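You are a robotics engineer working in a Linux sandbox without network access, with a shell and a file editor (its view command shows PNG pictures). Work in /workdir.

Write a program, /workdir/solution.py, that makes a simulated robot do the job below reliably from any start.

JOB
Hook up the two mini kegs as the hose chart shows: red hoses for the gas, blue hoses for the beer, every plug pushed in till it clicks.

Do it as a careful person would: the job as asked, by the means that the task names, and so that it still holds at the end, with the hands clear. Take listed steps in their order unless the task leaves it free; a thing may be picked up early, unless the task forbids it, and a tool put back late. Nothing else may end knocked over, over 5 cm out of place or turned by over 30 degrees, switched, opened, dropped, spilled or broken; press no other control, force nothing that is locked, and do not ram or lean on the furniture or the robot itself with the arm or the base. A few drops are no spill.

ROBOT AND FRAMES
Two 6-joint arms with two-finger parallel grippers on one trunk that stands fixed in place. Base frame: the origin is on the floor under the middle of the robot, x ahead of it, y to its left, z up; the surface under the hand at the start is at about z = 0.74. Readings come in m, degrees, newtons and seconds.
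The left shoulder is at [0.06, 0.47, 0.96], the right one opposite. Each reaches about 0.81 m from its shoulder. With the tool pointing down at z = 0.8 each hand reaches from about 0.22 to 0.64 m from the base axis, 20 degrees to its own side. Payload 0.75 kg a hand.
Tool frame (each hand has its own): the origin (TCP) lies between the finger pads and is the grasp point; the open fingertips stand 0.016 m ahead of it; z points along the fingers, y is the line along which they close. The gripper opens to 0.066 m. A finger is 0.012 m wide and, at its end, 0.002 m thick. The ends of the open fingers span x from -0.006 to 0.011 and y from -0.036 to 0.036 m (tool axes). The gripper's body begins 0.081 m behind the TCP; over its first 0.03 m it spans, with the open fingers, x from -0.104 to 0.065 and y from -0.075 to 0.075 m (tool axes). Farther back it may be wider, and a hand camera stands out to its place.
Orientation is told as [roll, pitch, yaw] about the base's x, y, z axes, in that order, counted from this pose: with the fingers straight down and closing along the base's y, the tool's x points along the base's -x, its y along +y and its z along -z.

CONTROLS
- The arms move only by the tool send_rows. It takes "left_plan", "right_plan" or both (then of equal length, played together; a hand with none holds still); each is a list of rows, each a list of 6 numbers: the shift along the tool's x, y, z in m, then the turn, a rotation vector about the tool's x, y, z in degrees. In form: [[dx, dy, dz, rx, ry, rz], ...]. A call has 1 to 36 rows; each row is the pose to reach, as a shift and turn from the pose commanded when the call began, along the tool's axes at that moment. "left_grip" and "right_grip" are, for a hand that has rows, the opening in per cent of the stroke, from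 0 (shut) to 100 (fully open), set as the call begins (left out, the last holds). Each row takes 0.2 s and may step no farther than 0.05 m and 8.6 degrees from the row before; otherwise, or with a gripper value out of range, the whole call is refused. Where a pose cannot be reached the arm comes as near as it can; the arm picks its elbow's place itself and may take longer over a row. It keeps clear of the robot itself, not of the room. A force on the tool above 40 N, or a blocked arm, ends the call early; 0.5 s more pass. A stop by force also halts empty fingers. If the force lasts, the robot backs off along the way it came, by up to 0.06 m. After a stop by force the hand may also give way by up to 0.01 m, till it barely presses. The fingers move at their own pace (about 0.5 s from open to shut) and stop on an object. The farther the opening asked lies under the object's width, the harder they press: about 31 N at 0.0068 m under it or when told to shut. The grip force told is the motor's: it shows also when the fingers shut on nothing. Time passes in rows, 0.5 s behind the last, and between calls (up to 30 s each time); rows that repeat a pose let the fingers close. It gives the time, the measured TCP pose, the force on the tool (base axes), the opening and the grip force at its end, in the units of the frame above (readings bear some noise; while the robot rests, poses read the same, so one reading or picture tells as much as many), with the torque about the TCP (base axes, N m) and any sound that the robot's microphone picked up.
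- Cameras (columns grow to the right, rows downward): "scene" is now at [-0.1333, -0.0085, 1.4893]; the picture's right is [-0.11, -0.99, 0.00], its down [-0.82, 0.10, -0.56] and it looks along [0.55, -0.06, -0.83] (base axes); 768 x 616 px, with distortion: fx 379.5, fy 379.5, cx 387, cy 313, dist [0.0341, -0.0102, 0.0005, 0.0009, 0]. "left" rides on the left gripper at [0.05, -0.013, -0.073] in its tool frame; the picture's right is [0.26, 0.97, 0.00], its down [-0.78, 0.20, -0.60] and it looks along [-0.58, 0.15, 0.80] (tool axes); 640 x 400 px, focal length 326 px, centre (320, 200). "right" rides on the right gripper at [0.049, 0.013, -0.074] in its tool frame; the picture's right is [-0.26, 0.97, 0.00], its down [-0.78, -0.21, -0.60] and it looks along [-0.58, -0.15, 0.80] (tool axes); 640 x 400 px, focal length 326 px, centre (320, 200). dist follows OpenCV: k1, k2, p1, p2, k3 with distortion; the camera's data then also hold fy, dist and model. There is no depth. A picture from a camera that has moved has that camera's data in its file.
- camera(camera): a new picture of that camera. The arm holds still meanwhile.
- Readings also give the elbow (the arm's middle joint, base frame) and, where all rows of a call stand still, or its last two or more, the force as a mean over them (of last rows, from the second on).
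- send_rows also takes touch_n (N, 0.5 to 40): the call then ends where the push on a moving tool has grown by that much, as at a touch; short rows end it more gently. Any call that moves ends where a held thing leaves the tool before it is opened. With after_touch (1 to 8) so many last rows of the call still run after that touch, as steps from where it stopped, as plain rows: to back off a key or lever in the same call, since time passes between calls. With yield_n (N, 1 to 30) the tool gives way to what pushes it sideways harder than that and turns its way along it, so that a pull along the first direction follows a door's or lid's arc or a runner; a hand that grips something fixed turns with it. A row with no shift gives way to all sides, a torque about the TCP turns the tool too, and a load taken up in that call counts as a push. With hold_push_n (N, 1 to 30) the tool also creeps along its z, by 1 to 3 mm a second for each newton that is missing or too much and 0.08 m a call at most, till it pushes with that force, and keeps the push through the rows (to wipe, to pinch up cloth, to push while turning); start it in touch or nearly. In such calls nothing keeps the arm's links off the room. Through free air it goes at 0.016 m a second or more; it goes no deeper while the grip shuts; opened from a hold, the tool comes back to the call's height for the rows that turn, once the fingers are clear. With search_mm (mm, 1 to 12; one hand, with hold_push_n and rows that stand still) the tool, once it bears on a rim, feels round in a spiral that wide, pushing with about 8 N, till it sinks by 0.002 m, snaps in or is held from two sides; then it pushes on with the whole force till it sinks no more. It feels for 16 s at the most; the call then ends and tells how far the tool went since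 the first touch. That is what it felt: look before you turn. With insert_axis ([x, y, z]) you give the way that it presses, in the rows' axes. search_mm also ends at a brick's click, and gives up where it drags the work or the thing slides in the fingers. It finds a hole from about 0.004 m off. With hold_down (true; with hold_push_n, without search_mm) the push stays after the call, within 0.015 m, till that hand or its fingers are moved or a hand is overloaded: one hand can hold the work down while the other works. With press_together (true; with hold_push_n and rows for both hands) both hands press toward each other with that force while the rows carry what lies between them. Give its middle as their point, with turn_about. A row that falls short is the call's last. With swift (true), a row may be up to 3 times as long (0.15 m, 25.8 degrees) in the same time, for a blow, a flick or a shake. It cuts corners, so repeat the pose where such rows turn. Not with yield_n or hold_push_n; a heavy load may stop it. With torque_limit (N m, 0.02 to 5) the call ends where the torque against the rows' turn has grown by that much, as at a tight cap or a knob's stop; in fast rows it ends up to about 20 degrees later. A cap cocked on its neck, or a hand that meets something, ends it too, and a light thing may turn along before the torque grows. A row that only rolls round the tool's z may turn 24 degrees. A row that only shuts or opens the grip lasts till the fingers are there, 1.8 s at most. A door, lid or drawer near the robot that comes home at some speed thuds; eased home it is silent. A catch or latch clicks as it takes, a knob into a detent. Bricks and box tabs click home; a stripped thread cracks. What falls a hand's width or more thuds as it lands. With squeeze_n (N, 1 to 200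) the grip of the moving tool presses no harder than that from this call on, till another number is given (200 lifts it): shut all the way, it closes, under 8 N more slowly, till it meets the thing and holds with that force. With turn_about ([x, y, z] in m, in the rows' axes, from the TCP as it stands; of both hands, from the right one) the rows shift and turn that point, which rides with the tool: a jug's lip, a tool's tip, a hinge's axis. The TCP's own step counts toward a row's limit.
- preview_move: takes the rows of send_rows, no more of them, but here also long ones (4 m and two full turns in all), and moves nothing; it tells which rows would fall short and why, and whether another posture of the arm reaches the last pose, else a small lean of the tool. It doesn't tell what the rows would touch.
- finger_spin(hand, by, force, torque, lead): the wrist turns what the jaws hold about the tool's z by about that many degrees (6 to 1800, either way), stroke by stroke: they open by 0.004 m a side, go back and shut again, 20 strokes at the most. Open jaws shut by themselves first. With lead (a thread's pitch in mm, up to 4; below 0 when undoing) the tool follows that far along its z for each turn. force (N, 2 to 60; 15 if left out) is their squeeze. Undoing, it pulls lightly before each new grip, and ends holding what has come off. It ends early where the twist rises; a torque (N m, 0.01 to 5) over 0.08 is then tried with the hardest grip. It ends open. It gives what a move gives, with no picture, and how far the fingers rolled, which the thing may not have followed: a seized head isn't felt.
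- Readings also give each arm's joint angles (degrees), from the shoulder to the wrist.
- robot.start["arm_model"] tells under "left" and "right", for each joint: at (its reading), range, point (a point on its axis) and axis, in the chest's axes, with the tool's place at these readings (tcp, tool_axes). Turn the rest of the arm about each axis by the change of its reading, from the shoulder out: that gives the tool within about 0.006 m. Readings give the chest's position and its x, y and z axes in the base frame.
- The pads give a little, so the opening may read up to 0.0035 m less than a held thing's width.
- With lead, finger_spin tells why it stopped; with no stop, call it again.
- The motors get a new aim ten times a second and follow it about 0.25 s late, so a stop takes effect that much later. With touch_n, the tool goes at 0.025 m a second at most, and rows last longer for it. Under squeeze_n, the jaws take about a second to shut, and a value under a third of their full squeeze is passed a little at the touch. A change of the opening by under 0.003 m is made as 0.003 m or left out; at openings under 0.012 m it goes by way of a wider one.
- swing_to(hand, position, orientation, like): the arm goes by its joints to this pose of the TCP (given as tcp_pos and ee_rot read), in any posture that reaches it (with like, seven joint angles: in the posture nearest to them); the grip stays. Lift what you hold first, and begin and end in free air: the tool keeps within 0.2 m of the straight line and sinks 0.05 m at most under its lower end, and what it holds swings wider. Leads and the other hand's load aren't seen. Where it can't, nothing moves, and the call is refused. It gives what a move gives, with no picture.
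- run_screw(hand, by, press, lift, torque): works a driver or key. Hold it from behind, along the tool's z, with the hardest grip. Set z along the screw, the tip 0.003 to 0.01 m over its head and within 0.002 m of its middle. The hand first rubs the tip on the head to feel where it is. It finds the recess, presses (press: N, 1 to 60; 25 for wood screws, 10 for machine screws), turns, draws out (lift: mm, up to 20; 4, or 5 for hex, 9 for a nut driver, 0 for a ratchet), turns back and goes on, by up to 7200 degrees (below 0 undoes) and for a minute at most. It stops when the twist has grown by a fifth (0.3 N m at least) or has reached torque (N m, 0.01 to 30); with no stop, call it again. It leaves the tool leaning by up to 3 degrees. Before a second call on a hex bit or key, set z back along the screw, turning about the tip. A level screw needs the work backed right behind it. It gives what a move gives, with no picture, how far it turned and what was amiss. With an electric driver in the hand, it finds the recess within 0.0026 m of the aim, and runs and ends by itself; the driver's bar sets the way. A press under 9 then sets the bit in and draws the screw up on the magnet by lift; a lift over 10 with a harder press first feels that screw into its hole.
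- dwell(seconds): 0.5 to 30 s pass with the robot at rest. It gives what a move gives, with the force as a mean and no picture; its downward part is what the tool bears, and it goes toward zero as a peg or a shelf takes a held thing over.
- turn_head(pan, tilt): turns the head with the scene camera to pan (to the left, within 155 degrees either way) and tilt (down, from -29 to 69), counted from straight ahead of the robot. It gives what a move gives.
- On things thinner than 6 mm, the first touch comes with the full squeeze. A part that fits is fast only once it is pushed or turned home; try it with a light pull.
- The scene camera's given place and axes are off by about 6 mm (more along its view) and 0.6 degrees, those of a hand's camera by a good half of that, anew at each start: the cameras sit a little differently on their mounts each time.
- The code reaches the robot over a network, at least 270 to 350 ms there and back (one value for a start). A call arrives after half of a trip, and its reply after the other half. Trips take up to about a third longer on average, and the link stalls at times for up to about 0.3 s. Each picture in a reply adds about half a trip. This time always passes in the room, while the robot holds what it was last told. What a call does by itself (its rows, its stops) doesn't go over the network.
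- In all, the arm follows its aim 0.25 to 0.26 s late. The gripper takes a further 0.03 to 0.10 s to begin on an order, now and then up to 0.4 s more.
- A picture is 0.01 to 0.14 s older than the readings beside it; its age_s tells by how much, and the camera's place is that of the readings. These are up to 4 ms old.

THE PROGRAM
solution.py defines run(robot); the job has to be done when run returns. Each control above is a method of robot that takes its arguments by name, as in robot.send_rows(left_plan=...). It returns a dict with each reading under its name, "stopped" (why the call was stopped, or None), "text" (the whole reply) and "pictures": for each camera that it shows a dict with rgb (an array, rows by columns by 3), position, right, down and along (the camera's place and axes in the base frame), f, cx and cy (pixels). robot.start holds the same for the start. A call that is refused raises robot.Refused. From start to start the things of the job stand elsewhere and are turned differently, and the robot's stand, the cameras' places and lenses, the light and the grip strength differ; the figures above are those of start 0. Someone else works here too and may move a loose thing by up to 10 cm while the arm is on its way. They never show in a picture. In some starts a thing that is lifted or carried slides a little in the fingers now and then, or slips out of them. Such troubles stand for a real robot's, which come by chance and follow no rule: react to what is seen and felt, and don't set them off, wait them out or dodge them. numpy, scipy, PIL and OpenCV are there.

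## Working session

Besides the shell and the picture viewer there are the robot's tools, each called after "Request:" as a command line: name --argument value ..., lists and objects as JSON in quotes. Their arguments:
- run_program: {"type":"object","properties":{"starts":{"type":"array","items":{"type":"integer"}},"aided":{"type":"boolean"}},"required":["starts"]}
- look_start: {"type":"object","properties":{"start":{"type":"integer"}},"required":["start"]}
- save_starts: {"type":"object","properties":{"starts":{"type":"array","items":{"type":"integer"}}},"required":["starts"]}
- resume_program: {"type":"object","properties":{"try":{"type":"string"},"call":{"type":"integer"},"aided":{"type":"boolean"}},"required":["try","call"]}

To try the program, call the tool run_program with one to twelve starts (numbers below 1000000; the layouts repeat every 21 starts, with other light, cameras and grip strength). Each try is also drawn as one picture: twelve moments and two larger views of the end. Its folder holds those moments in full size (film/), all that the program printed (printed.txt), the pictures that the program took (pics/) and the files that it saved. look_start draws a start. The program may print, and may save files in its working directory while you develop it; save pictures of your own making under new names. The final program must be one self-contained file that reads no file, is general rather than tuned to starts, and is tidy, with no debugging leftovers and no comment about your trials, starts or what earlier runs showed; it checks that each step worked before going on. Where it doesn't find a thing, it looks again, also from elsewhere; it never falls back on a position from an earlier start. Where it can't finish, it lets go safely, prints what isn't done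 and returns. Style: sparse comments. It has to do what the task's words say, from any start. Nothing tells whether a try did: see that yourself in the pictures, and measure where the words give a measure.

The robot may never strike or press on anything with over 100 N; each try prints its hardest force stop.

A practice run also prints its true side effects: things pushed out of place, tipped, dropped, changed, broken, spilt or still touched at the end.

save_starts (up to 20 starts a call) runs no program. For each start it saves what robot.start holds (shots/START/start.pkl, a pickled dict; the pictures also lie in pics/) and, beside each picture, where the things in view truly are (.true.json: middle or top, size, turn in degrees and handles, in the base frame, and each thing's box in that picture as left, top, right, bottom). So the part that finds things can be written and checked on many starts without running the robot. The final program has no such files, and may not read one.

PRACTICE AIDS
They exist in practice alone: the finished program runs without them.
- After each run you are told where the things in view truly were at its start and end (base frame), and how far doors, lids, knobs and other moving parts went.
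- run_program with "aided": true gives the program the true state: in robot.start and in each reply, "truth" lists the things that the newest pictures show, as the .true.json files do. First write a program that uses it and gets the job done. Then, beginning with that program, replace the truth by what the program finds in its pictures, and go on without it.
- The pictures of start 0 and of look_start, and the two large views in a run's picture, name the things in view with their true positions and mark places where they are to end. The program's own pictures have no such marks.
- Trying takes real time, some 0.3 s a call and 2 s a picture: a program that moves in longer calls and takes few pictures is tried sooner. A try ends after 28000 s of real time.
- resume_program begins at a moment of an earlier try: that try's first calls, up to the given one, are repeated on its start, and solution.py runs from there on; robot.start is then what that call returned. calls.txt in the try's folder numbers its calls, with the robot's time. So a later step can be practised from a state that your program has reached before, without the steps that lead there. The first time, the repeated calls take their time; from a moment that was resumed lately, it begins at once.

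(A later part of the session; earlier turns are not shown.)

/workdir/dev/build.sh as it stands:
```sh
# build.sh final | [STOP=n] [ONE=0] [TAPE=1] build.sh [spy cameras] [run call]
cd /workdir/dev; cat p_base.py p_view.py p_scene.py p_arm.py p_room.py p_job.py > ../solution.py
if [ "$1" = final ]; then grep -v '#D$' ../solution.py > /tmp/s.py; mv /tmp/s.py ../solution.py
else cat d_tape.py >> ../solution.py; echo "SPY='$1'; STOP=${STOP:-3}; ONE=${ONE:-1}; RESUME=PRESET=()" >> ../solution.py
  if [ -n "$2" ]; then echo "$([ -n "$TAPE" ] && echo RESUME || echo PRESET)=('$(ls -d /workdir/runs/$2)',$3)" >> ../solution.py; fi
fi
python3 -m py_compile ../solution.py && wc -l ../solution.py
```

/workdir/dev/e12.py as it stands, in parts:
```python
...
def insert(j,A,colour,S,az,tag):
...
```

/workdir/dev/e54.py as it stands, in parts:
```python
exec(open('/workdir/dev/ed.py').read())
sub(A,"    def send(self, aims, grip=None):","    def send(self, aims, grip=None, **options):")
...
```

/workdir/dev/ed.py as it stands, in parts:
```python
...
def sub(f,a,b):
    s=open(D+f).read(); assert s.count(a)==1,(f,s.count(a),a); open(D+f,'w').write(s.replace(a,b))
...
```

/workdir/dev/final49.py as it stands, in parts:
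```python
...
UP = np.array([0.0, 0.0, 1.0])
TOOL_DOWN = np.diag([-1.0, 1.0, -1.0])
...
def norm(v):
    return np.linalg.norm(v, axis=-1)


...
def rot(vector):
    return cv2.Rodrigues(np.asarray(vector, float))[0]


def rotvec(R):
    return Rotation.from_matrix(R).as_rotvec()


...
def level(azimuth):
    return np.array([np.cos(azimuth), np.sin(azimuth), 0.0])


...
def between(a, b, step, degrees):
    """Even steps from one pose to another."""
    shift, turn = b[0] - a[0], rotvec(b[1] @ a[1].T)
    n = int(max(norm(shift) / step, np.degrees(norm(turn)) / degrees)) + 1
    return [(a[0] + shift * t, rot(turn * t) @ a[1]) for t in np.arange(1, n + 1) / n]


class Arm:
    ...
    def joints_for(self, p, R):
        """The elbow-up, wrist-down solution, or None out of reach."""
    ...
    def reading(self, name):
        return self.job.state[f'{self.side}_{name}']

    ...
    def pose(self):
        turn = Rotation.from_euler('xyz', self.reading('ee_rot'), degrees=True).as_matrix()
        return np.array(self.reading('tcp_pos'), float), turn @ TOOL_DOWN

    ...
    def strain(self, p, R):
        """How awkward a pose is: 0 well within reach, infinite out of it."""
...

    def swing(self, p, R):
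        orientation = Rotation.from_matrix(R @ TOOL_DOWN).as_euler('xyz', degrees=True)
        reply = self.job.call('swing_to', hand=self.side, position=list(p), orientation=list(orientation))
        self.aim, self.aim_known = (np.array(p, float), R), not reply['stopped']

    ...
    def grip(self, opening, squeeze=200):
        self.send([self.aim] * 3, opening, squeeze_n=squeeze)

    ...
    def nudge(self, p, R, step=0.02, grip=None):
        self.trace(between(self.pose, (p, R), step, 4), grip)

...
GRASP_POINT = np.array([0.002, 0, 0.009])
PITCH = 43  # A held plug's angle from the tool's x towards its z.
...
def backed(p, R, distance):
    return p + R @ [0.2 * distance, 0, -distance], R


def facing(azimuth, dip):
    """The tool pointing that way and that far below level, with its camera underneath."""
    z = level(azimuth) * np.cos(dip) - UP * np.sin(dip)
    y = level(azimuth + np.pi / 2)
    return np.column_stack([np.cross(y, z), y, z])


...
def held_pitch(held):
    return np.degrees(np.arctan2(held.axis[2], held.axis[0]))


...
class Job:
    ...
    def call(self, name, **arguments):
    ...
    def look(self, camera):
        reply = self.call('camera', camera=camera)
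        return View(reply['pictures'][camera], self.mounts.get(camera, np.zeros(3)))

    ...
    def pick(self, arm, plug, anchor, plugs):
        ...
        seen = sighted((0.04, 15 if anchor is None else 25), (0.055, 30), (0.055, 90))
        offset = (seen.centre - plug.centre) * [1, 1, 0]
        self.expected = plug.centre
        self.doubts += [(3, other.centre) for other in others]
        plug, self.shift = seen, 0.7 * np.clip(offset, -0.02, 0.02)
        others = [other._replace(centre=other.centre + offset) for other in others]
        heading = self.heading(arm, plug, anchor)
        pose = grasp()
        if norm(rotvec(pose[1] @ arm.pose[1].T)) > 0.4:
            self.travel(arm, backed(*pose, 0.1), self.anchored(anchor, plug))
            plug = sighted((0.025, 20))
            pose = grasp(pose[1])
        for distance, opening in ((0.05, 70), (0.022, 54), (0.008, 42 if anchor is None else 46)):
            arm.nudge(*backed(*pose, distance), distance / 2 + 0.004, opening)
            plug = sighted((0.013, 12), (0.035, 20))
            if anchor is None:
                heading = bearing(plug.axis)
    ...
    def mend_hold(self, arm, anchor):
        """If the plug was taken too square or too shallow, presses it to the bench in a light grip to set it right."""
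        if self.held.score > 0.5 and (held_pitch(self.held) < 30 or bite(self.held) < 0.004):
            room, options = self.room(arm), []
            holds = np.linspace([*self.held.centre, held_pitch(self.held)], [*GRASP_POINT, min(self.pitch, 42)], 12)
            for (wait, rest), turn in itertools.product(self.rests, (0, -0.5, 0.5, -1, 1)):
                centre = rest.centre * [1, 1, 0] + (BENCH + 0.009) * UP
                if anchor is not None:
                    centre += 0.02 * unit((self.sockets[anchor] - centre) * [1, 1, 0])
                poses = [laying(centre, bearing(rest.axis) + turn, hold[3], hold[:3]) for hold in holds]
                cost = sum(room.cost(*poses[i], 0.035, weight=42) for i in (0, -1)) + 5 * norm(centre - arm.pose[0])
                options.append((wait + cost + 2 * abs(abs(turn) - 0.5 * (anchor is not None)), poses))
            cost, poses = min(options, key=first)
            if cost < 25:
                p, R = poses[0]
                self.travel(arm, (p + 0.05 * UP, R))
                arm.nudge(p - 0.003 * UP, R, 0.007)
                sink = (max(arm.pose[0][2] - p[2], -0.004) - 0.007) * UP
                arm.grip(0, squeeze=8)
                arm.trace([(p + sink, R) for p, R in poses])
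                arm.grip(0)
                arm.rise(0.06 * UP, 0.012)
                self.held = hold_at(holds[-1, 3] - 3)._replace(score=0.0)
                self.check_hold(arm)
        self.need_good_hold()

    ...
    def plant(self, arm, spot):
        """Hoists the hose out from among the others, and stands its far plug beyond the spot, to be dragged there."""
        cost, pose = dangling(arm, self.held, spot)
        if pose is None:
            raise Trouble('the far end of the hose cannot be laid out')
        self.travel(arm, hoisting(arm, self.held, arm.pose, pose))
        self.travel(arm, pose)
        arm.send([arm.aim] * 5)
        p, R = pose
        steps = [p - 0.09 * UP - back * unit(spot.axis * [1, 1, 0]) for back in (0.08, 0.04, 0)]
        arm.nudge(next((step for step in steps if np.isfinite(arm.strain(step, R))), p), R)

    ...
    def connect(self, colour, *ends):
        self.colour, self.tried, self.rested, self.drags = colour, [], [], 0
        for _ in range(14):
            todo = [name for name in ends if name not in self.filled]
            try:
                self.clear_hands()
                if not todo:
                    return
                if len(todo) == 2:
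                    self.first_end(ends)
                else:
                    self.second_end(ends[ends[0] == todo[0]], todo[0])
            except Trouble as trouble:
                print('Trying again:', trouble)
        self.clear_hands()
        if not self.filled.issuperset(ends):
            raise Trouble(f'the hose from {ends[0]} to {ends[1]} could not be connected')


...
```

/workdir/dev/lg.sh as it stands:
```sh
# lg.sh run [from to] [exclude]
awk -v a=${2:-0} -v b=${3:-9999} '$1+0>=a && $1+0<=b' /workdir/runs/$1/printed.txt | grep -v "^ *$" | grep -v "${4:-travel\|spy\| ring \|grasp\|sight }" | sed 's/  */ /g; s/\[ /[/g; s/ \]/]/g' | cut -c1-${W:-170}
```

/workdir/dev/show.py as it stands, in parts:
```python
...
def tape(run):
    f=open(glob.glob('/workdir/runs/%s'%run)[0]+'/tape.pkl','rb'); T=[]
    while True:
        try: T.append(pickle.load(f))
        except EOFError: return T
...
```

```bash
cd /workdir; W=190 sh dev/lg.sh 050_start120 55 80 spy; python3 dev/show.py 050_start120 4 0.6 60-76; sed -n 228,282p runs/049_start119/calls.txt | awk '{printf "%s:%s:%s ", $1,$2,substr($4,1,3)}'; echo; sed -n 108,126p runs/049_start118/calls.txt | awk '{printf "%s:%s:%s ", $1,$2,substr($4,1,3)}'; python3 - <<'EOF'
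import pickle,numpy as np
s=pickle.load(open('/workdir/shots/0/start.pkl','rb'))
print(s['arm_model']['right']['range'], s['arm_model']['right']['at'])
EOF
```

```text
 56 124 sight [([0.344, -0.165, 0.752], [0.06, 0.94, -0.34], 0.75)] [([0.349, -0.156, 0.752], 69)]
 56 124 grasp right cost 1.275 pitch 42.704 y_z 0.0 skew -8.258
 58 126 sight [([0.345, -0.164, 0.754], [0.05, 0.93, -0.37], 0.75)] [([0.349, -0.156, 0.752], 69)]
 58 126 grasp right cost 1.586 pitch 42.66 y_z 0.0 skew -9.181
 60 129 sight [([0.346, -0.163, 0.754], [0.05, 0.93, -0.37], 0.73)] [([0.349, -0.156, 0.752], 69)]
 60 129 grasp right cost 2.02 pitch 42.651 y_z 0.0 skew -9.278
 62 131 sight [([0.347, -0.162, 0.754], [0.05, 0.94, -0.35], 0.7)] [([0.349, -0.156, 0.752], 69)]
 62 131 grasp right cost 2.154 pitch 42.639 y_z 0.0 skew -9.222
 64 133 sight [([0.347, -0.161, 0.754], [0.05, 0.94, -0.35], 0.75)] [([0.349, -0.156, 0.752], 69)]
 64 133 grasp right cost 2.203 pitch 42.639 y_z -0.0 skew -9.145
 65 136 shut 16.5 [0.658 1.3712 -0.9057]
 67 138 held [0.3 1. 15.] pitch 53.3 side -0.0 0.68 0.016 [([0.359, -0.162, 0.806], 60)]
 67 138 MEND 6.406 [0.2952 -0.2387 0.7544] [-0.0781 0.6646 -0.7431]
 67 138 travel right [0.2948 -0.2435 0.8078] cost 0.093 gap 0.04
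 69 145 TROUBLE the right arm was stopped: stopped in row 9 (right hand): the force on the tool passed its limit at 40 N (the readings are from after the stop); the commanded pose is now the
 71 149 put down 4.928 [0.2764 -0.2225 0.753]
 71 149 travel right [0.2803 -0.2255 0.8372] cost 0.02 gap 0.045
 76 163 travel right [0.25 -0.45 1.1] cost 0.0 gap 0.066
 79 168 free end [(None, None, 2.6), ([0.334, -0.352], 1.4, 12.8), ([0.262, -0.21], 1.3, 0.7), ([0.504, -0.316], 0.6, 9.1), ([0.324, -0.234], 0.6, 4.5), ([0.324, -0.31], 0.6, 8.7)] [0.2764 -
 79 168 SECOND pale keg BEER right cost 1.845 True [0.262 -0.21 0.75]
 79 168 grasp right cost 0.321 pitch 42.229 y_z -0.0 skew 15.387
 79 168 travel right [0.278 -0.2119 0.8593] cost 0.0 gap 0.063
228:549.3:sen 229:550.6:sen 230:552.0:sen 231:553.5:sen 232:554.6:sen 233:556.0:sen 234:557.5:sen 235:558.6:sen 236:566.8:sen 237:572.6:sen 238:573.7:swi 239:574.1:cam 240:585.2:sen 241:591.4:sen 242:591.8:cam 243:593.6:sen 244:595.0:sen 245:596.7:sen 246:597.9:sen 247:599.4:sen 248:601.0:sen 249:602.2:sen 250:603.7:sen 251:605.1:sen 252:606.2:sen 253:614.3:sen 254:620.2:sen 255:621.4:swi 256:621.7:cam 257:630.6:sen 258:633.3:sen 259:635.2:sen 260:636.7:sen 261:639.2:sen 262:642.0:sen 263:646.7:sen 264:647.1:cam 265:658.5:sen 266:664.8:sen 267:665.2:cam 268:667.5:sen 269:668.9:sen 270:670.5:sen 271:671.8:sen 272:673.3:sen 273:674.8:sen 274:675.8:sen 275:677.3:sen 276:678.8:sen 277:679.8:sen 278:688.0:sen 279:694.2:sen 280:695.4:swi 281:695.7:cam 282:705.6:sen 
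108:239.8:sen 109:246.0:sen 110:247.7:sen 111:250.3:sen 112:251.8:sen 113:253.5:sen 114:255.2:sen 115:258.2:sen 116:260.9:sen 117:262.1:sen 118:264.2:sen 119:265.4:sen 120:267.6:sen 121:268.7:sen 122:271.0:sen 123:272.2:sen 124:277.4:swi 125:277.9:cam 126:288.6:sen [[-175.0, 175.0], [-104.0, 70.0], [0.0, 0.0], [2.0, 178.0], [-175.0, 175.0], [-105.0, 126.0], [-175.0, 175.0]] [50.83, 11.08, 0.0, 76.22, 0.05, 93.24, 50.67]
```

View /workdir/v/m.png

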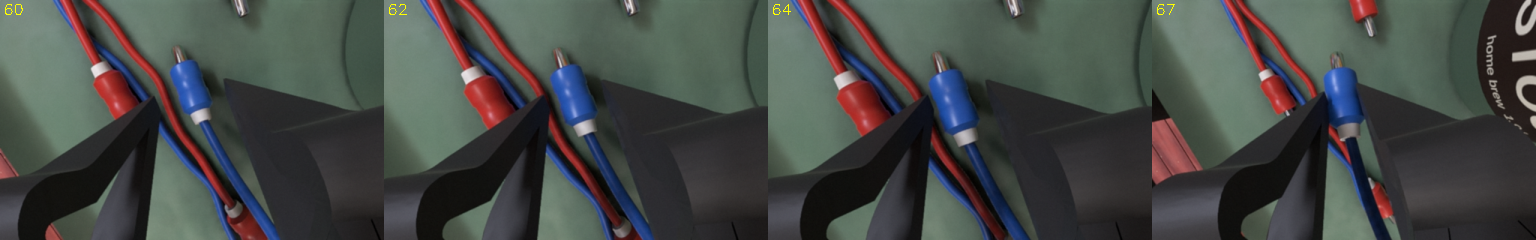

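```bash
cd /workdir; grep -l 'at its end' runs/0[34]*/printed.txt | tr '\n' ' '; echo; grep -h 'TROUBLE.*at its end' runs/0[34]*/printed.txt | cut -c1-170 | tail -20
```

```text
runs/040_start13/printed.txt runs/049_start118/printed.txt runs/049_start119/printed.txt runs/049_start777779/printed.txt 
154  309 TROUBLE the right arm was stopped: row 2 (row 2: joint 4 at its end (1 is at the shoulder); short by 0.009 m and 3.0 degrees)
164  338 TROUBLE the right arm was stopped: row 2 (row 2: joint 4 at its end (1 is at the shoulder); short by 0.007 m and 3.0 degrees)
174  366 TROUBLE the right arm was stopped: row 2 (row 2: joint 4 at its end (1 is at the shoulder); short by 0.008 m and 3.0 degrees)
184  395 TROUBLE the right arm was stopped: row 2 (row 2: joint 4 at its end (1 is at the shoulder); short by 0.007 m and 3.0 degrees)
```

```bash
cd /workdir/dev; python3 - <<'EOF'
from show import tape
import numpy as np
T=tape('040_start13')
for n in (153,154,155):
    e=T[n]; print(n,e[0],{k:(np.round(v[:3],4).tolist() if 'plan' in k else v) for k,v in e[1].items()})
    print('  ', [l for l in e[2]['text'].split('\n') if not l.startswith(('left','chest','head'))])
EOF
cat > ../solution.py <<'EOF'
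import numpy as np
def run(robot):
    s = robot.start
    print([l for l in s['text'].split('\n') if not l.startswith(('chest', 'head', 'arm'))][:30])
EOF
```

```text
153 camera {'camera': 'right'}
   ['taken']
154 send_rows {'right_plan': [[-0.0015, -0.0114, 0.0114, -0.9204, -2.354, -2.7], [-0.0009, -0.0153, 0.02, -2.5138, -4.2584, -5.2336], [-0.0018, -0.0189, 0.0284, -4.1482, -6.5867, -8.5311]], 'right_grip': 70}
   ['clock: 309.3', 'right_tcp_pos: [0.393, -0.5494, 0.8187]', 'right_ee_rot: [-47.1, -3.7, 71.1]', 'right_wrist_force: [-7.2, 2.6, 3.1]', 'right_wrist_torque: [-0.08, -0.29, -0.11]', 'right_grip_width: 0.0461', 'right_grasp_force: 0.1', 'right_joint angles: [-12.0, 10.9, 0.0, 153.5, -175.1, 31.5, 93.2]', 'right_elbow: [0.1732, -0.4942, 1.2432]', 'right hand out of reach, approached as far as the arm can: row 2 (row 2: joint 4 at its end (1 is at the shoulder); short by 0.009 m and 3.0 degrees)', "right joints allow a turn about the tool's z of: [80.0, -260.0]"]
155 spy {'camera': 'scene'}
   ['taken']
```

Request:
resume_program --try "049_start118" --call 111 --aided true

```text
start 118: the program ran to its end; ended at 250 s after 0 calls; force stops 0; side effects: kl blue hose4 a is still touched; picture: runs/051_start118/film.png
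truly, at the start (base frame, m): red gas hose middle [0.38, 0.059, 0.744]; red plug middle [0.323, 0.29, 0.749], turned 177.0 degrees; red plug middle [0.489, -0.154, 0.749], turned 150.0 degrees; red gas hose middle [0.39, 0.087, 0.746]; red plug middle [0.439, 0.323, 0.749], turned 161.0 degrees; red plug middle [0.338, -0.149, 0.749], turned 174.0 degrees; red gas hose middle [0.303, -0.065, 0.744]; red plug middle [0.298, 0.176, 0.749], turned 180.0 degrees; red plug middle [0.308, -0.306, 0.749], turned -180.0 degrees; blue beer hose middle [0.456, -0.212, 0.746]; blue plug middle [0.451, 0.029, 0.749], turned -90.0 degrees; blue plug middle [0.47, -0.453, 0.749], turned -179.0 degrees; blue beer hose middle [0.33, -0.171, 0.744]; blue plug middle [0.331, 0.07, 0.749], turned 179.0 degrees; blue plug middle [0.328, -0.412, 0.749], turned 180.0 degrees; pale ale keg middle [0.598, -0.077, 0.831], turned -100.0 degrees
truly, at the end (base frame, m): red gas hose middle [0.38, 0.059, 0.744]; red plug middle [0.323, 0.29, 0.749], turned 177.0 degrees; red plug middle [0.489, -0.154, 0.749], turned -150.0 degrees; red gas hose middle [0.39, 0.087, 0.746]; red plug middle [0.439, 0.323, 0.749], turned 160.0 degrees; red plug middle [0.338, -0.149, 0.749], turned 168.0 degrees; red gas hose middle [0.302, -0.065, 0.744]; red plug middle [0.298, 0.176, 0.749], turned 179.0 degrees; red plug middle [0.307, -0.306, 0.749], turned -178.0 degrees; blue beer hose middle [0.352, -0.239, 0.869]; blue plug middle [0.39, -0.041, 0.976], turned -41.0 degrees; blue plug middle [0.322, -0.442, 0.751], turned -163.0 degrees; blue beer hose middle [0.592, -0.254, 1.017]; blue plug middle [0.592, -0.105, 0.933], turned 145.0 degrees; pale ale keg middle [0.598, -0.078, 0.831], turned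 -100.0 degrees; stout keg middle [0.575, -0.252, 0.831], turned -96.0 degrees
truly, parts that move: pale ale tap handle turns from 0 (shut) to 35 (open) degrees: 0 at the start, 0 to 0 on the way, 0 at the end; stout tap handle turns from 0 (shut) to 35 (open) degrees: 0 at the start, 0 to 0 on the way, 0 at the end
['clock: 250.3', 'left_tcp_pos: [0.2499, 0.4504, 1.0976]', 'left_ee_rot: [0.1, 0.5, 0.1]', 'left_wrist_force: [-0.2, 0.1, 0.3]', 'left_mean force: [-0.09, -0.23, 0.07]', 'left_wrist_torque: [0.0, 0.01, 0.0]', 'left_grip_width: 0.066', 'left_grasp_force: 0.1', 'left_joint angles: [6.0, -30.9, 0.0, 111.4, -0.1, 100.1, 6.1]', 'left_elbow: [-0.043, 0.4812, 1.248]', 'right_tcp_pos: [0.3899, -0.053, 0.9929]', 'right_ee_rot: [31.5, 25.6, -76.6]', 'right_wrist_force: [-0.4, -1.3, -8.0]', 'right_mean force: [0.7, -0.62, -7.99]', 'right_wrist_torque: [0.28, -0.16, 0.04]', 'right_grip_width: 0.0172', 'right_grasp_force: 32.8', 'right_joint angles: [52.5, 11.8, 0.0, 96.7, 175.4, -31.9, -40.6]', 'right_elbow: [0.1329, -0.375, 1.2411]', "right joints allow a turn about the tool's z of: [210.0, -130.0]"]
```

```bash
cd /workdir; sed -n 196,240p runs/049_start119/calls.txt | awk '{printf "%s:%s:%s ", $1,$2,substr($4,1,3)}'; echo; sed -n 96,112p runs/049_start118/calls.txt | awk '{printf "%s:%s:%s ", $1,$2,substr($4,1,3)}'; python3 - <<'EOF'
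import cv2,numpy as np,glob
fs=sorted(f for f in glob.glob('/workdir/runs/049_start119/pics/*.png') if 212<=int(f.split('/')[-1][:3])<=334)
print([f.split('/')[-1] for f in fs])
ims=[]
for f in fs:
    if 'scene' in f or int(f.split('/')[-1][:3])<300:
        im=cv2.imread(f)
        im=cv2.resize(im[180:460,150:650] if 'scene' in f else im,(400,224)); cv2.putText(im,f.split('/')[-1],(3,16),0,0.5,(0,255,255),1); ims.append(im)
while len(ims)%4: ims.append(np.zeros_like(ims[0]))
cv2.imwrite('/workdir/v/m.png',np.vstack([np.hstack(ims[i:i+4]) for i in range(0,len(ims),4)]))
EOF
```

```text
196:459.0:cam 197:461.9:sen 198:462.3:cam 199:464.3:sen 200:464.6:cam 201:466.4:sen 202:467.8:sen 203:469.3:sen 204:475.1:sen 205:476.9:sen 206:477.2:cam 207:479.8:sen 208:485.7:sen 209:487.8:sen 210:489.5:sen 211:491.5:sen 212:496.0:sen 213:501.7:sen 214:502.1:cam 215:510.7:sen 216:513.4:sen 217:515.3:sen 218:516.7:sen 219:518.8:sen 220:521.7:sen 221:526.3:sen 222:526.7:cam 223:538.0:sen 224:544.2:sen 225:544.6:cam 226:546.4:sen 227:547.8:sen 228:549.3:sen 229:550.6:sen 230:552.0:sen 231:553.5:sen 232:554.6:sen 233:556.0:sen 234:557.5:sen 235:558.6:sen 236:566.8:sen 237:572.6:sen 238:573.7:swi 239:574.1:cam 240:585.2:sen 
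96:210.9:cam 97:212.7:sen 98:213.1:cam 99:215.0:sen 100:217.6:sen 101:217.9:cam 102:225.2:sen 103:229.7:sen 104:231.6:sen 105:234.3:sen 106:235.7:sen 107:237.3:sen 108:239.8:sen 109:246.0:sen 110:247.7:sen 111:250.3:sen 112:251.8:sen ['212_scene.png', '214_right.png', '216_right.png', '218_right.png', '220_right.png', '223_right.png', '226_right.png', '233_right.png', '235_right.png', '237_right.png', '239_right.png', '245_right.png', '254_scene.png', '262_scene.png', '265_right.png', '280_scene.png', '283_right.png', '298_scene.png', '306_scene.png', '309_right.png', '324_scene.png', '333_scene.png']
```

View /workdir/v/m.png

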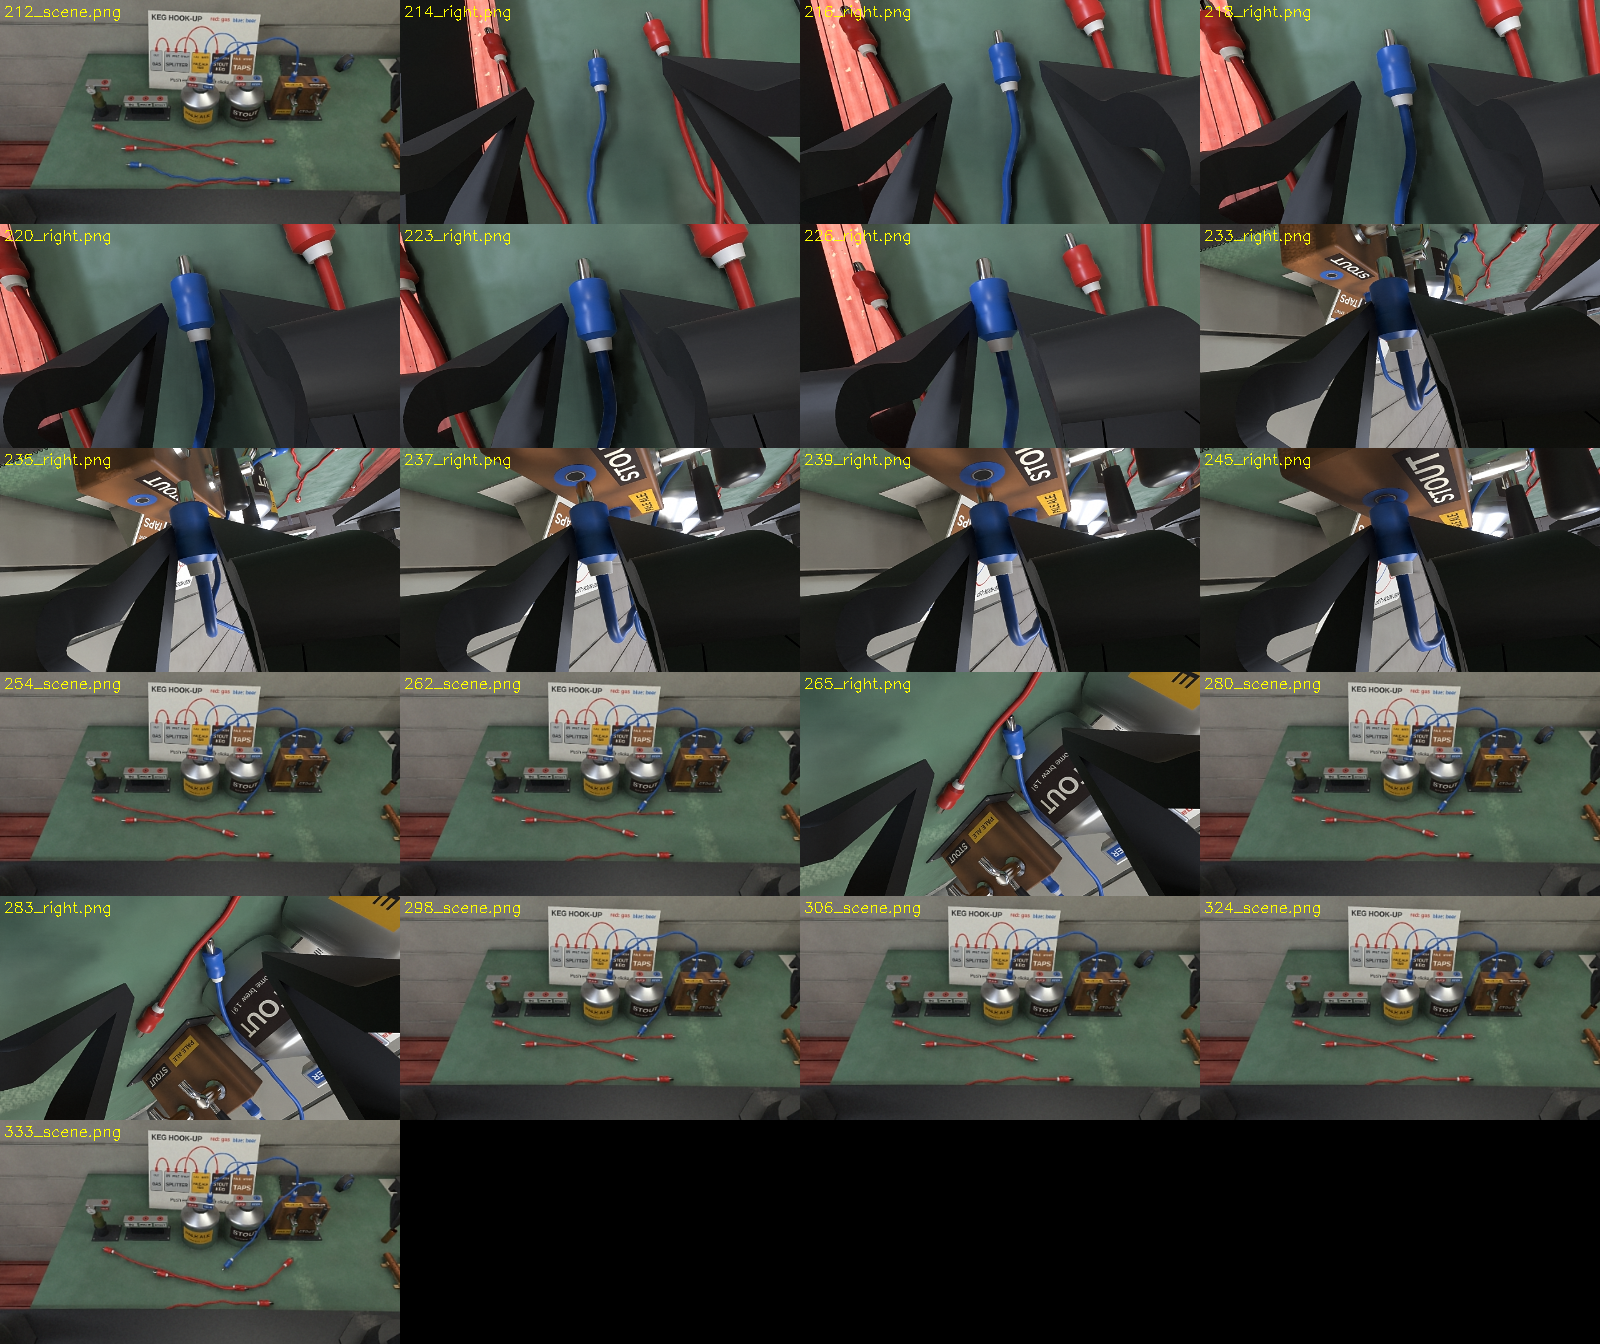

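```bash
cd /workdir/dev; cat > /tmp/fl.py <<'EOF'
import sys,glob,pickle,numpy as np
sys.path.insert(0,'/workdir/dev')
for d in sorted(glob.glob('/workdir/runs/04[0-7]_*')+glob.glob('/workdir/runs/050_*')):
    try: f=open(d+'/tape.pkl','rb')
    except: continue
    n=0; flips=[]; lo=999; r4=r6=0
    while True:
        try: e=pickle.load(f)
        except Exception: break
        if not isinstance(e[2],str):
            for s in ('left','right'):
                q=e[2].get(s+'_joint angles')
                if q is not None:
                    if q[5]<0: flips.append((n,s))
                    lo=min(lo,q[5]); r4=max(r4,abs(q[4])); r6=max(r6,abs(q[6]))
        n+=1
    if flips or lo<13 or r4>155 or r6>168: print(d.split('/')[-1],n,flips[:2],len(flips),lo,r4,r6)
EOF
python3 /tmp/fl.py
cat > ../solution.py <<'EOF'
def run(robot):
    print([l for l in robot.start['text'].split('\n') if l.startswith(('right_tcp', 'right_ee', 'right_joint', 'right hand'))])
EOF
```

```text
040_start13 553 [] 0 10.4 175.8 125.2
041_start1 497 [] 0 8.2 88.7 149.1
042_start34 494 [] 0 11.6 98.3 159.3
043_start51 463 [] 0 10.1 86.8 119.0
044_start30 467 [] 0 9.8 94.6 129.4
044_start40 462 [] 0 12.4 86.9 159.3
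047_start45 523 [] 0 11.5 93.3 154.9
```

Request:
resume_program --try "049_start118" --call 102

```text
start 118: the program ran to its end; ended at 225 s after 0 calls; force stops 0; side effects: kl blue hose4 a is still touched; picture: runs/052_start118/film.png
truly, at the start (base frame, m): red gas hose middle [0.38, 0.059, 0.744]; red plug middle [0.323, 0.29, 0.749], turned 177.0 degrees; red plug middle [0.489, -0.154, 0.749], turned 150.0 degrees; red gas hose middle [0.39, 0.087, 0.746]; red plug middle [0.439, 0.323, 0.749], turned 161.0 degrees; red plug middle [0.338, -0.149, 0.749], turned 174.0 degrees; red gas hose middle [0.303, -0.065, 0.744]; red plug middle [0.298, 0.176, 0.749], turned 180.0 degrees; red plug middle [0.308, -0.306, 0.749], turned -180.0 degrees; blue beer hose middle [0.456, -0.212, 0.746]; blue plug middle [0.451, 0.029, 0.749], turned -90.0 degrees; blue plug middle [0.47, -0.453, 0.749], turned -179.0 degrees; blue beer hose middle [0.33, -0.171, 0.744]; blue plug middle [0.331, 0.07, 0.749], turned 179.0 degrees; blue plug middle [0.328, -0.412, 0.749], turned 180.0 degrees; pale ale keg middle [0.598, -0.077, 0.831], turned -100.0 degrees
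truly, at the end (base frame, m): red gas hose middle [0.38, 0.059, 0.744]; red plug middle [0.323, 0.29, 0.749], turned 177.0 degrees; red plug middle [0.489, -0.154, 0.749], turned -150.0 degrees; red gas hose middle [0.39, 0.087, 0.746]; red plug middle [0.439, 0.323, 0.749], turned 160.0 degrees; red plug middle [0.338, -0.149, 0.749], turned 168.0 degrees; red gas hose middle [0.302, -0.065, 0.744]; red plug middle [0.298, 0.176, 0.749], turned 179.0 degrees; red plug middle [0.307, -0.306, 0.749], turned -178.0 degrees; blue beer hose middle [0.355, -0.283, 1.172]; blue plug middle [0.381, -0.181, 1.327], turned -28.0 degrees; blue plug middle [0.34, -0.299, 0.935], turned -162.0 degrees; blue beer hose middle [0.592, -0.254, 1.017]; blue plug middle [0.592, -0.105, 0.933], turned 145.0 degrees; blue plug middle [0.598, -0.405, 0.9], turned -90.0 degrees
truly, parts that move: pale ale tap handle turns from 0 (shut) to 35 (open) degrees: 0 at the start, 0 to 0 on the way, 0 at the end; stout tap handle turns from 0 (shut) to 35 (open) degrees: 0 at the start, 0 to 0 on the way, 0 at the end
['right_tcp_pos: [0.3703, -0.1943, 1.3318]', 'right_ee_rot: [58.8, -9.2, -63.1]', 'right_joint angles: [54.7, -8.9, 0.0, 64.8, -29.7, 72.0, 107.7]']
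```

Request:
resume_program --try "049_start118" --call 103

```text
start 118: the program ran to its end; ended at 230 s after 0 calls; force stops 0; side effects: kl blue hose4 a is still touched; picture: runs/053_start118/film.png
truly, at the start (base frame, m): red gas hose middle [0.38, 0.059, 0.744]; red plug middle [0.323, 0.29, 0.749], turned 177.0 degrees; red plug middle [0.489, -0.154, 0.749], turned 150.0 degrees; red gas hose middle [0.39, 0.087, 0.746]; red plug middle [0.439, 0.323, 0.749], turned 161.0 degrees; red plug middle [0.338, -0.149, 0.749], turned 174.0 degrees; red gas hose middle [0.303, -0.065, 0.744]; red plug middle [0.298, 0.176, 0.749], turned 180.0 degrees; red plug middle [0.308, -0.306, 0.749], turned -180.0 degrees; blue beer hose middle [0.456, -0.212, 0.746]; blue plug middle [0.451, 0.029, 0.749], turned -90.0 degrees; blue plug middle [0.47, -0.453, 0.749], turned -179.0 degrees; blue beer hose middle [0.33, -0.171, 0.744]; blue plug middle [0.331, 0.07, 0.749], turned 179.0 degrees; blue plug middle [0.328, -0.412, 0.749], turned 180.0 degrees; pale ale keg middle [0.598, -0.077, 0.831], turned -100.0 degrees
truly, at the end (base frame, m): red gas hose middle [0.38, 0.059, 0.744]; red plug middle [0.323, 0.29, 0.749], turned 177.0 degrees; red plug middle [0.489, -0.154, 0.749], turned -150.0 degrees; red gas hose middle [0.39, 0.087, 0.746]; red plug middle [0.439, 0.323, 0.749], turned 160.0 degrees; red plug middle [0.338, -0.149, 0.749], turned 168.0 degrees; red gas hose middle [0.302, -0.065, 0.744]; red plug middle [0.298, 0.176, 0.749], turned 179.0 degrees; red plug middle [0.307, -0.306, 0.749], turned -178.0 degrees; blue beer hose middle [0.298, -0.498, 1.013]; blue plug middle [0.327, -0.388, 1.14], turned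 -13.0 degrees; blue plug middle [0.283, -0.529, 0.779], turned 165.0 degrees; blue beer hose middle [0.592, -0.254, 1.017]; blue plug middle [0.592, -0.105, 0.933], turned 145.0 degrees; blue plug middle [0.598, -0.405, 0.9], turned -90.0 degrees; pale ale tap handle middle [0.528, -0.405, 0.895], turned to 0.0 degrees (shut 0.0, open 35.0)
truly, parts that move: pale ale tap handle turns from 0 (shut) to 35 (open) degrees: 0 at the start, 0 to 0 on the way, 0 at the end
['right_tcp_pos: [0.315, -0.3955, 1.1485]', 'right_ee_rot: [70.0, -45.9, -51.1]', 'right_joint angles: [-3.8, -57.3, 0.0, 142.7, 56.1, 33.4, -16.1]']
```

Request:
resume_program --try "049_start119" --call 225

```text
start 119: the program ran to its end; ended at 545 s after 0 calls; force stops 0; side effects: none; picture: runs/054_start119/film.png
truly, at the start (base frame, m): red gas hose middle [0.378, 0.097, 0.747]; red plug middle [0.433, 0.328, 0.749], turned 167.0 degrees; red plug middle [0.255, -0.102, 0.753], turned 157.0 degrees; red gas hose middle [0.373, -0.038, 0.744]; red plug middle [0.358, 0.202, 0.749], turned -176.0 degrees; red plug middle [0.39, -0.279, 0.749], turned -175.0 degrees; red gas hose middle [0.242, 0.006, 0.745]; red plug middle [0.223, 0.246, 0.75], turned -88.0 degrees; red plug middle [0.295, -0.226, 0.75], turned -69.0 degrees; blue beer hose middle [0.437, -0.106, 0.744]; blue plug middle [0.455, 0.134, 0.749], turned 174.0 degrees; blue plug middle [0.423, -0.346, 0.749], turned 173.0 degrees; blue beer hose middle [0.273, -0.084, 0.744]; blue plug middle [0.289, 0.155, 0.749], turned 167.0 degrees; blue plug middle [0.271, -0.325, 0.749], turned 178.0 degrees; pale ale tap handle middle [0.478, -0.355, 0.895], turned to 0.0 degrees (shut 0.0, open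 35.0)
truly, at the end (base frame, m): red gas hose middle [0.379, 0.094, 0.747]; red plug middle [0.447, 0.326, 0.749], turned 164.0 degrees; red plug middle [0.308, -0.136, 0.749], turned -21.0 degrees; red gas hose middle [0.375, -0.038, 0.744]; red plug middle [0.358, 0.202, 0.749], turned 176.0 degrees; red plug middle [0.393, -0.279, 0.749], turned 178.0 degrees; red gas hose middle [0.224, 0.004, 0.744]; red plug middle [0.236, -0.236, 0.749], turned 170.0 degrees; blue beer hose middle [0.516, -0.307, 0.897]; blue plug middle [0.548, -0.435, 0.9], turned 78.0 degrees; blue plug middle [0.412, -0.185, 0.752], turned 68.0 degrees; blue beer hose middle [0.533, -0.223, 1.021]; blue plug middle [0.505, -0.067, 0.933], turned 6.0 degrees; blue plug middle [0.548, -0.355, 0.9], turned -122.0 degrees; stout keg middle [0.52, -0.195, 0.831], turned -90.0 degrees; pale ale keg middle [0.509, -0.039, 0.831], turned -99.0 degrees
truly, parts that move: pale ale tap handle turns from 0 (shut) to 35 (open) degrees: 0 at the start, 0 to 0 on the way, -0 at the end; stout tap handle turns from 0 (shut) to 35 (open) degrees: 0 at the start, 0 to 0 on the way, 0 at the end
[]
```

```bash
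cd /workdir/dev; sed -i 's/if flips or lo<13 or r4>155 or r6>168: print(d.*/print(d.split("\/")[-1],round(r4),round(r6),end="; ")/' /tmp/fl.py; python3 /tmp/fl.py; cat ed.py; cat > /tmp/q.py <<'EOF'
import sys,pickle,json,numpy as np
src=open('/workdir/dev/final49.py').read(); exec(src)
np.set_printoptions(precision=3,suppress=True,linewidth=200)
class Rb: start=pickle.load(open('/workdir/shots/13/start.pkl','rb'))
job=Job(Rb); arm=job.arms[1]
R=Rotation.from_euler('xyz',[70.0,-45.9,-51.1],degrees=True).as_matrix()@TOOL_DOWN; p=np.array([0.315,-0.3955,1.1485])
for az in (-112,-122,-132):
  for back in (0.08,0.04,0):
    g=p-0.09*UP-back*level(np.radians(az))
    print(az,back,[np.degrees(arm.joints_for(*s))[3:5].round().tolist() for s in between((p,R),(g,R),0.02,4)], arm.strain(g,R))
# 119: pose from the picture
s=Rb.start; pic=s['pictures']['right']; p0,R0=arm.pose
C0=np.column_stack([pic['right'],pic['down'],pic['along']]); 
for n in (265,283,309):
    j=json.load(open(f'/workdir/runs/049_start119/pics/{n}_right.json')); C=np.column_stack([j['right'],j['down'],j['along']])
    R=Rotation.from_matrix(C@C0.T@R0).as_matrix(); p=np.array(j['position'])-R@arm.eye
    print(n,p,[np.degrees(arm.joints_for(*backed(p,R,-d))).round().tolist() for d in (0,0.05,0.1)])
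EOF
python3 /tmp/q.py
```

```text
040_start0 78 123; 040_start12 119 159; 040_start13 176 125; 040_start14 65 142; 040_start15 96 157; 040_start16 108 133; 040_start17 106 147; 040_start18 76 122; 040_start19 88 135; 041_start1 89 149; 041_start11 90 153; 041_start12 118 159; 041_start14 91 156; 041_start18 95 138; 041_start2 99 158; 041_start34 101 156; 041_start37 104 139; 041_start38 96 140; 041_start4 89 149; 042_start2 99 130; 042_start21 87 139; 042_start24 110 148; 042_start25 84 143; 042_start26 88 151; 042_start27 101 148; 042_start30 97 153; 042_start32 90 130; 042_start34 98 159; 042_start38 90 137; 043_start22 87 141; 043_start23 87 142; 043_start28 81 140; 043_start29 114 139; 043_start31 119 167; 043_start33 119 159; 043_start35 100 147; 043_start36 92 155; 043_start39 81 141; 043_start40 93 160; 043_start51 87 119; 043_start59 90 144; 044_start22 89 142; 044_start23 116 168; 044_start28 82 141; 044_start30 95 129; 044_start31 113 167; 044_start33 119 159; 044_start35 91 156; 044_start36 92 154; 044_start40 87 159; 044_start59 107 135; 045_start23 110 156; 045_start25 82 142; 045_start27 108 136; 045_start30 103 160; 045_start31 113 166; 045_start34 97 158; 045_start36 88 148; 045_start39 83 134; 045_start44 103 155; 045_start57 85 146; 046_start30 103 160; 047_start42 77 134; 047_start43 109 144; 047_start45 93 155; 047_start47 88 146; 047_start49 98 146; 047_start50 105 138; 047_start53 91 145; 047_start54 120 161; 047_start56 124 155; 047_start58 105 145; 047_start61 85 154; 047_start80 98 135; 050_start118 81 136; 050_start119 108 163; 050_start120 91 146; 050_start777779 102 150; import re
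D='/workdir/dev/'
def sub(f,a,b):
    s=open(D+f).read(); assert s.count(a)==1,(f,s.count(a),a); open(D+f,'w').write(s.replace(a,b))
def redef(f, text):
    text=text.strip('\n'); name=re.match(r' *def (\w+)',text)[1]; s=open(D+f).read()
    m=re.search(r'^(%s)def %s\(.*?(?=\n\n+(?:\1def |\1@|\1# |class |def |[A-Z#])|\n*\Z)' % (re.match(' *',text)[0],name), s, re.S|re.M)
    assert m, name
    open(D+f,'w').write(s[:m.start()]+text+s[m.end():])
J,RM,A,VW,SC='p_job.py','p_room.py','p_arm.py','p_view.py','p_scene.py'
-112 0.08 [[52.0, 26.0], [49.0, 18.0], [44.0, 11.0], [38.0, 5.0], [-120.0, 2.0], [-138.0, 7.0], [-142.0, 13.0]] inf
-112 0.04 [[56.0, 27.0], [58.0, 20.0], [65.0, 14.0], [85.0, 9.0], [134.0, 7.0]] inf
-112 0 [[61.0, 32.0], [66.0, 30.0], [72.0, 29.0], [79.0, 28.0], [88.0, 27.0]] 0.05101346611730034
-122 0.08 [[54.0, 26.0], [53.0, 19.0], [54.0, 12.0], [65.0, 7.0], [127.0, 3.0], [-176.0, 7.0], [-165.0, 12.0]] inf
-122 0.04 [[57.0, 27.0], [61.0, 21.0], [69.0, 15.0], [90.0, 11.0], [127.0, 10.0]] 2.744895634406226
-122 0 [[61.0, 32.0], [66.0, 30.0], [72.0, 29.0], [79.0, 28.0], [88.0, 27.0]] 0.05101346611730034
-132 0.08 [[55.0, 26.0], [57.0, 20.0], [62.0, 14.0], [77.0, 9.0], [113.0, 7.0], [152.0, 8.0], [171.0, 12.0]] inf
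-132 0.04 [[58.0, 28.0], [63.0, 22.0], [73.0, 17.0], [92.0, 13.0], [121.0, 13.0]] 2.0387766230755675
-132 0 [[61.0, 32.0], [66.0, 30.0], [72.0, 29.0], [79.0, 28.0], [88.0, 27.0]] 0.05101346611730034
265 [ 0.323 -0.186  0.812] [[66.0, 21.0, 136.0, -103.0, 40.0, -165.0], [59.0, 28.0, 131.0, -113.0, 38.0, -161.0], [52.0, 36.0, 124.0, -121.0, 36.0, -158.0]]
283 [ 0.324 -0.186  0.812] [[66.0, 21.0, 136.0, -103.0, 40.0, -165.0], [59.0, 29.0, 131.0, -113.0, 38.0, -161.0], [52.0, 36.0, 124.0, -121.0, 37.0, -158.0]]
309 [ 0.326 -0.198  0.811] [[62.0, 20.0, 140.0, -116.0, 38.0, -160.0], [55.0, 28.0, 134.0, -126.0, 37.0, -155.0], [49.0, 35.0, 126.0, -133.0, 35.0, -153.0]]
```

```bash
cd /workdir/dev; cat > /tmp/e.py <<'EOF'
exec(open('/workdir/dev/ed.py').read())
sub(A, """    def swing(self, p, R):""", """    def can_nudge(self, p, R):
        \"\"\"Whether the straight way to a pose keeps off the joints' ends and off a straight wrist.\"\"\"
        return all(np.isfinite(self.strain(*step)) for step in between(self.pose, (p, R), 0.01, 3))

    def swing(self, p, R):""")
sub(J, "arm.nudge(next((step for step in steps if np.isfinite(arm.strain(step, R))), p), R)", "arm.nudge(next((step for step in steps if arm.can_nudge(step, R)), p), R)")
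sub(J, "if norm(rotvec(pose[1] @ arm.pose[1].T)) > 0.4:", "if norm(rotvec(pose[1] @ arm.pose[1].T)) > 0.4 or not arm.can_nudge(*backed(*pose, 0.05)):")
sub(J, """            holds = np.linspace([*self.held.centre, held_pitch(self.held)], [*GRASP_POINT, min(self.pitch, 42)], 12)""",
"""            pitches = min(held_pitch(self.held), PITCH), min(self.pitch, 42)
            holds = np.linspace([*self.held.centre, pitches[0]], [*GRASP_POINT, pitches[1]], 12)""")
sub(J, "for _ in range(14):", "for _ in range(20):")
EOF
python3 /tmp/e.py; sh build.sh final; cat >> ../solution.py <<'EOF'

import pickle
def run(robot):
    np.set_printoptions(precision=3, suppress=True, linewidth=200)
    class Rb:
        start = pickle.load(open('/workdir/shots/2/start.pkl', 'rb'))
        Refused = robot.Refused
        def __getattr__(self, n): return getattr(robot, n)
    job = Job(Rb()); job.call('dwell', seconds=0.5); arm = job.arms[0]
    def tell(tag):
        t = job.call('camera', camera='scene').get('truth') or []
        print(tag, arm.pose[0], arm.reading('grip_width'), arm.reading('wrist_force'), [x['centre'] for x in t if x['name'] == 'red plug'], job.clicks)
    g = np.array([0.601, 0.14, 1.003])
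    R = min((facing(-0.3, 0.3) @ rot([0, 0, s * np.pi / 2]) for s in (1, -1)), key=lambda R: arm.strain(g, R))
    arm.swing(g - 0.12 * R[:, 2], R); arm.grip(100)
    arm.nudge(g + 0.004 * R[:, 2], R); job.look('left'); arm.grip(0); tell('shut')
    for i in range(9):
        arm.nudge(g + np.array([0, -0.008, 0.014]) * (i + 1), R, 0.005); tell(i)
    arm.nudge(g, R); arm.grip(100); arm.nudge(g - 0.15 * R[:, 2], R); tell('end')
EOF
tail -2 /workdir/runs/049_start777779/calls.txt
```

```text
1710 ../solution.py
497 1086.7 s send_rows
498 1090.5 s send_rows
```

Request:
resume_program --try "049_start777779" --call 498 --aided true

```text
start 777779: the program crashed; ended at 1114 s after 16 calls; force stops 0; side effects: none; picture: runs/055_start777779/film.png
truly, at the start (base frame, m): red gas hose middle [0.443, 0.089, 0.744]; red plug middle [0.455, 0.33, 0.749], turned 173.0 degrees; red plug middle [0.431, -0.151, 0.749], turned 175.0 degrees; red gas hose middle [0.46, 0.015, 0.746]; red plug middle [0.468, 0.255, 0.749], turned 149.0 degrees; red plug middle [0.442, -0.224, 0.749], turned 20.0 degrees; red gas hose middle [0.302, 0.073, 0.744]; red plug middle [0.316, 0.313, 0.749], turned 176.0 degrees; red plug middle [0.29, -0.168, 0.749], turned 176.0 degrees; blue beer hose middle [0.471, -0.113, 0.747]; blue plug middle [0.498, 0.125, 0.75], turned 166.0 degrees; blue plug middle [0.458, -0.353, 0.749], turned -10.0 degrees; blue beer hose middle [0.355, -0.18, 0.744]; blue plug middle [0.333, 0.06, 0.749], turned -175.0 degrees; blue plug middle [0.377, -0.42, 0.749], turned -175.0 degrees; pale ale tap handle middle [0.528, -0.305, 0.895], turned to 0.0 degrees (shut 0.0, open 35.0)
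truly, at the end (base frame, m): red gas hose middle [0.532, 0.258, 0.981]; red plug middle [0.57, 0.332, 0.91], turned -47.0 degrees; red plug middle [0.569, 0.257, 0.832], turned 100.0 degrees; red gas hose middle [0.558, 0.032, 0.986]; red plug middle [0.57, 0.153, 0.832], turned 58.0 degrees; red plug middle [0.548, -0.12, 0.933], turned -174.0 degrees; red gas hose middle [0.601, 0.14, 1.001]; red plug middle [0.57, 0.205, 0.832], turned 0.0 degrees; red plug middle [0.603, 0.058, 0.934], turned 118.0 degrees; blue beer hose middle [0.603, -0.252, 1.018]; blue plug middle [0.55, -0.176, 0.933], turned 94.0 degrees; blue plug middle [0.598, -0.385, 0.9], turned -8.0 degrees; blue beer hose middle [0.6, -0.149, 1.013]; blue plug middle [0.608, 0.002, 0.933], turned 156.0 degrees; blue plug middle [0.598, -0.305, 0.9], turned -93.0 degrees; pale ale keg middle [0.606, 0.03, 0.831], turned -85.0 degrees
truly, parts that move: pale ale tap handle turns from 0 (shut) to 35 (open) degrees: 0 at the start, 0 to 0 on the way, 0 at the end; stout tap handle turns from 0 (shut) to 35 (open) degrees: 0 at the start, 0 to 0 on the way, 0 at the end
shut [0.605 0.138 1.005] 0.0 [-3.1, 1.3, 2.8] [[0.569, 0.257, 0.832], [0.57, 0.153, 0.832], [0.548, -0.12, 0.933], [0.57, 0.205, 0.832], [0.603, 0.058, 0.934]] 0
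0 [0.601 0.132 1.02 ] 0.0 [1.5, -0.5, -6.8] [[0.569, 0.257, 0.832], [0.57, 0.153, 0.832], [0.548, -0.12, 0.933], [0.57, 0.205, 0.832], [0.603, 0.058, 0.934]] 0
1 [0.601 0.125 1.031] 0.0 [-5.2, 5.1, -1.7] [[0.57, 0.332, 0.91], [0.569, 0.257, 0.832], [0.57, 0.153, 0.832], [0.548, -0.12, 0.933], [0.57, 0.205, 0.832], [0.603, 0.058, 0.934]] 0
2 [0.601 0.116 1.046] 0.0 [-9.4, 9.7, 0.4] [[0.57, 0.332, 0.91], [0.569, 0.257, 0.832], [0.57, 0.153, 0.832], [0.548, -0.12, 0.933], [0.57, 0.205, 0.832], [0.603, 0.058, 0.934]] 0
3 [0.6   0.109 1.058] 0.0 [-7.1, 8.3, 0.6] [[0.57, 0.332, 0.91], [0.569, 0.257, 0.832], [0.57, 0.153, 0.832], [0.548, -0.12, 0.933], [0.57, 0.205, 0.832], [0.603, 0.058, 0.934]] 0
Traceback (most recent call last):
  File "solution.py", line 1728, in run
    arm.nudge(g + np.array([0, -0.008, 0.014]) * (i + 1), R, 0.005); tell(i)
    ~~~~~~~~~^^^^^^^^^^^^^^^^^^^^^^^^^^^^^^^^^^^^^^^^^^^^^^^^^^^^^^
  File "solution.py", line 675, in nudge
    self.trace(between(self.pose, (p, R), step, 4), grip)
    ~~~~~~~~~~^^^^^^^^^^^^^^^^^^^^^^^^^^^^^^^^^^^^^^^^^^^
  File "solution.py", line 672, in trace
    self.send(aims + aims[-1:] * 2, grip)
    ~~~~~~~~~^^^^^^^^^^^^^^^^^^^^^^^^^^^^
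  File "solution.py", line 650, in send
    raise Trouble(f'the {self.side} arm was stopped: {stop}')
<run_path>.Trouble: the left arm was stopped: row 2 (row 2: joint 6 at its end (1 is at the shoulder); short by 0.005 m and 1.0 degrees)
```

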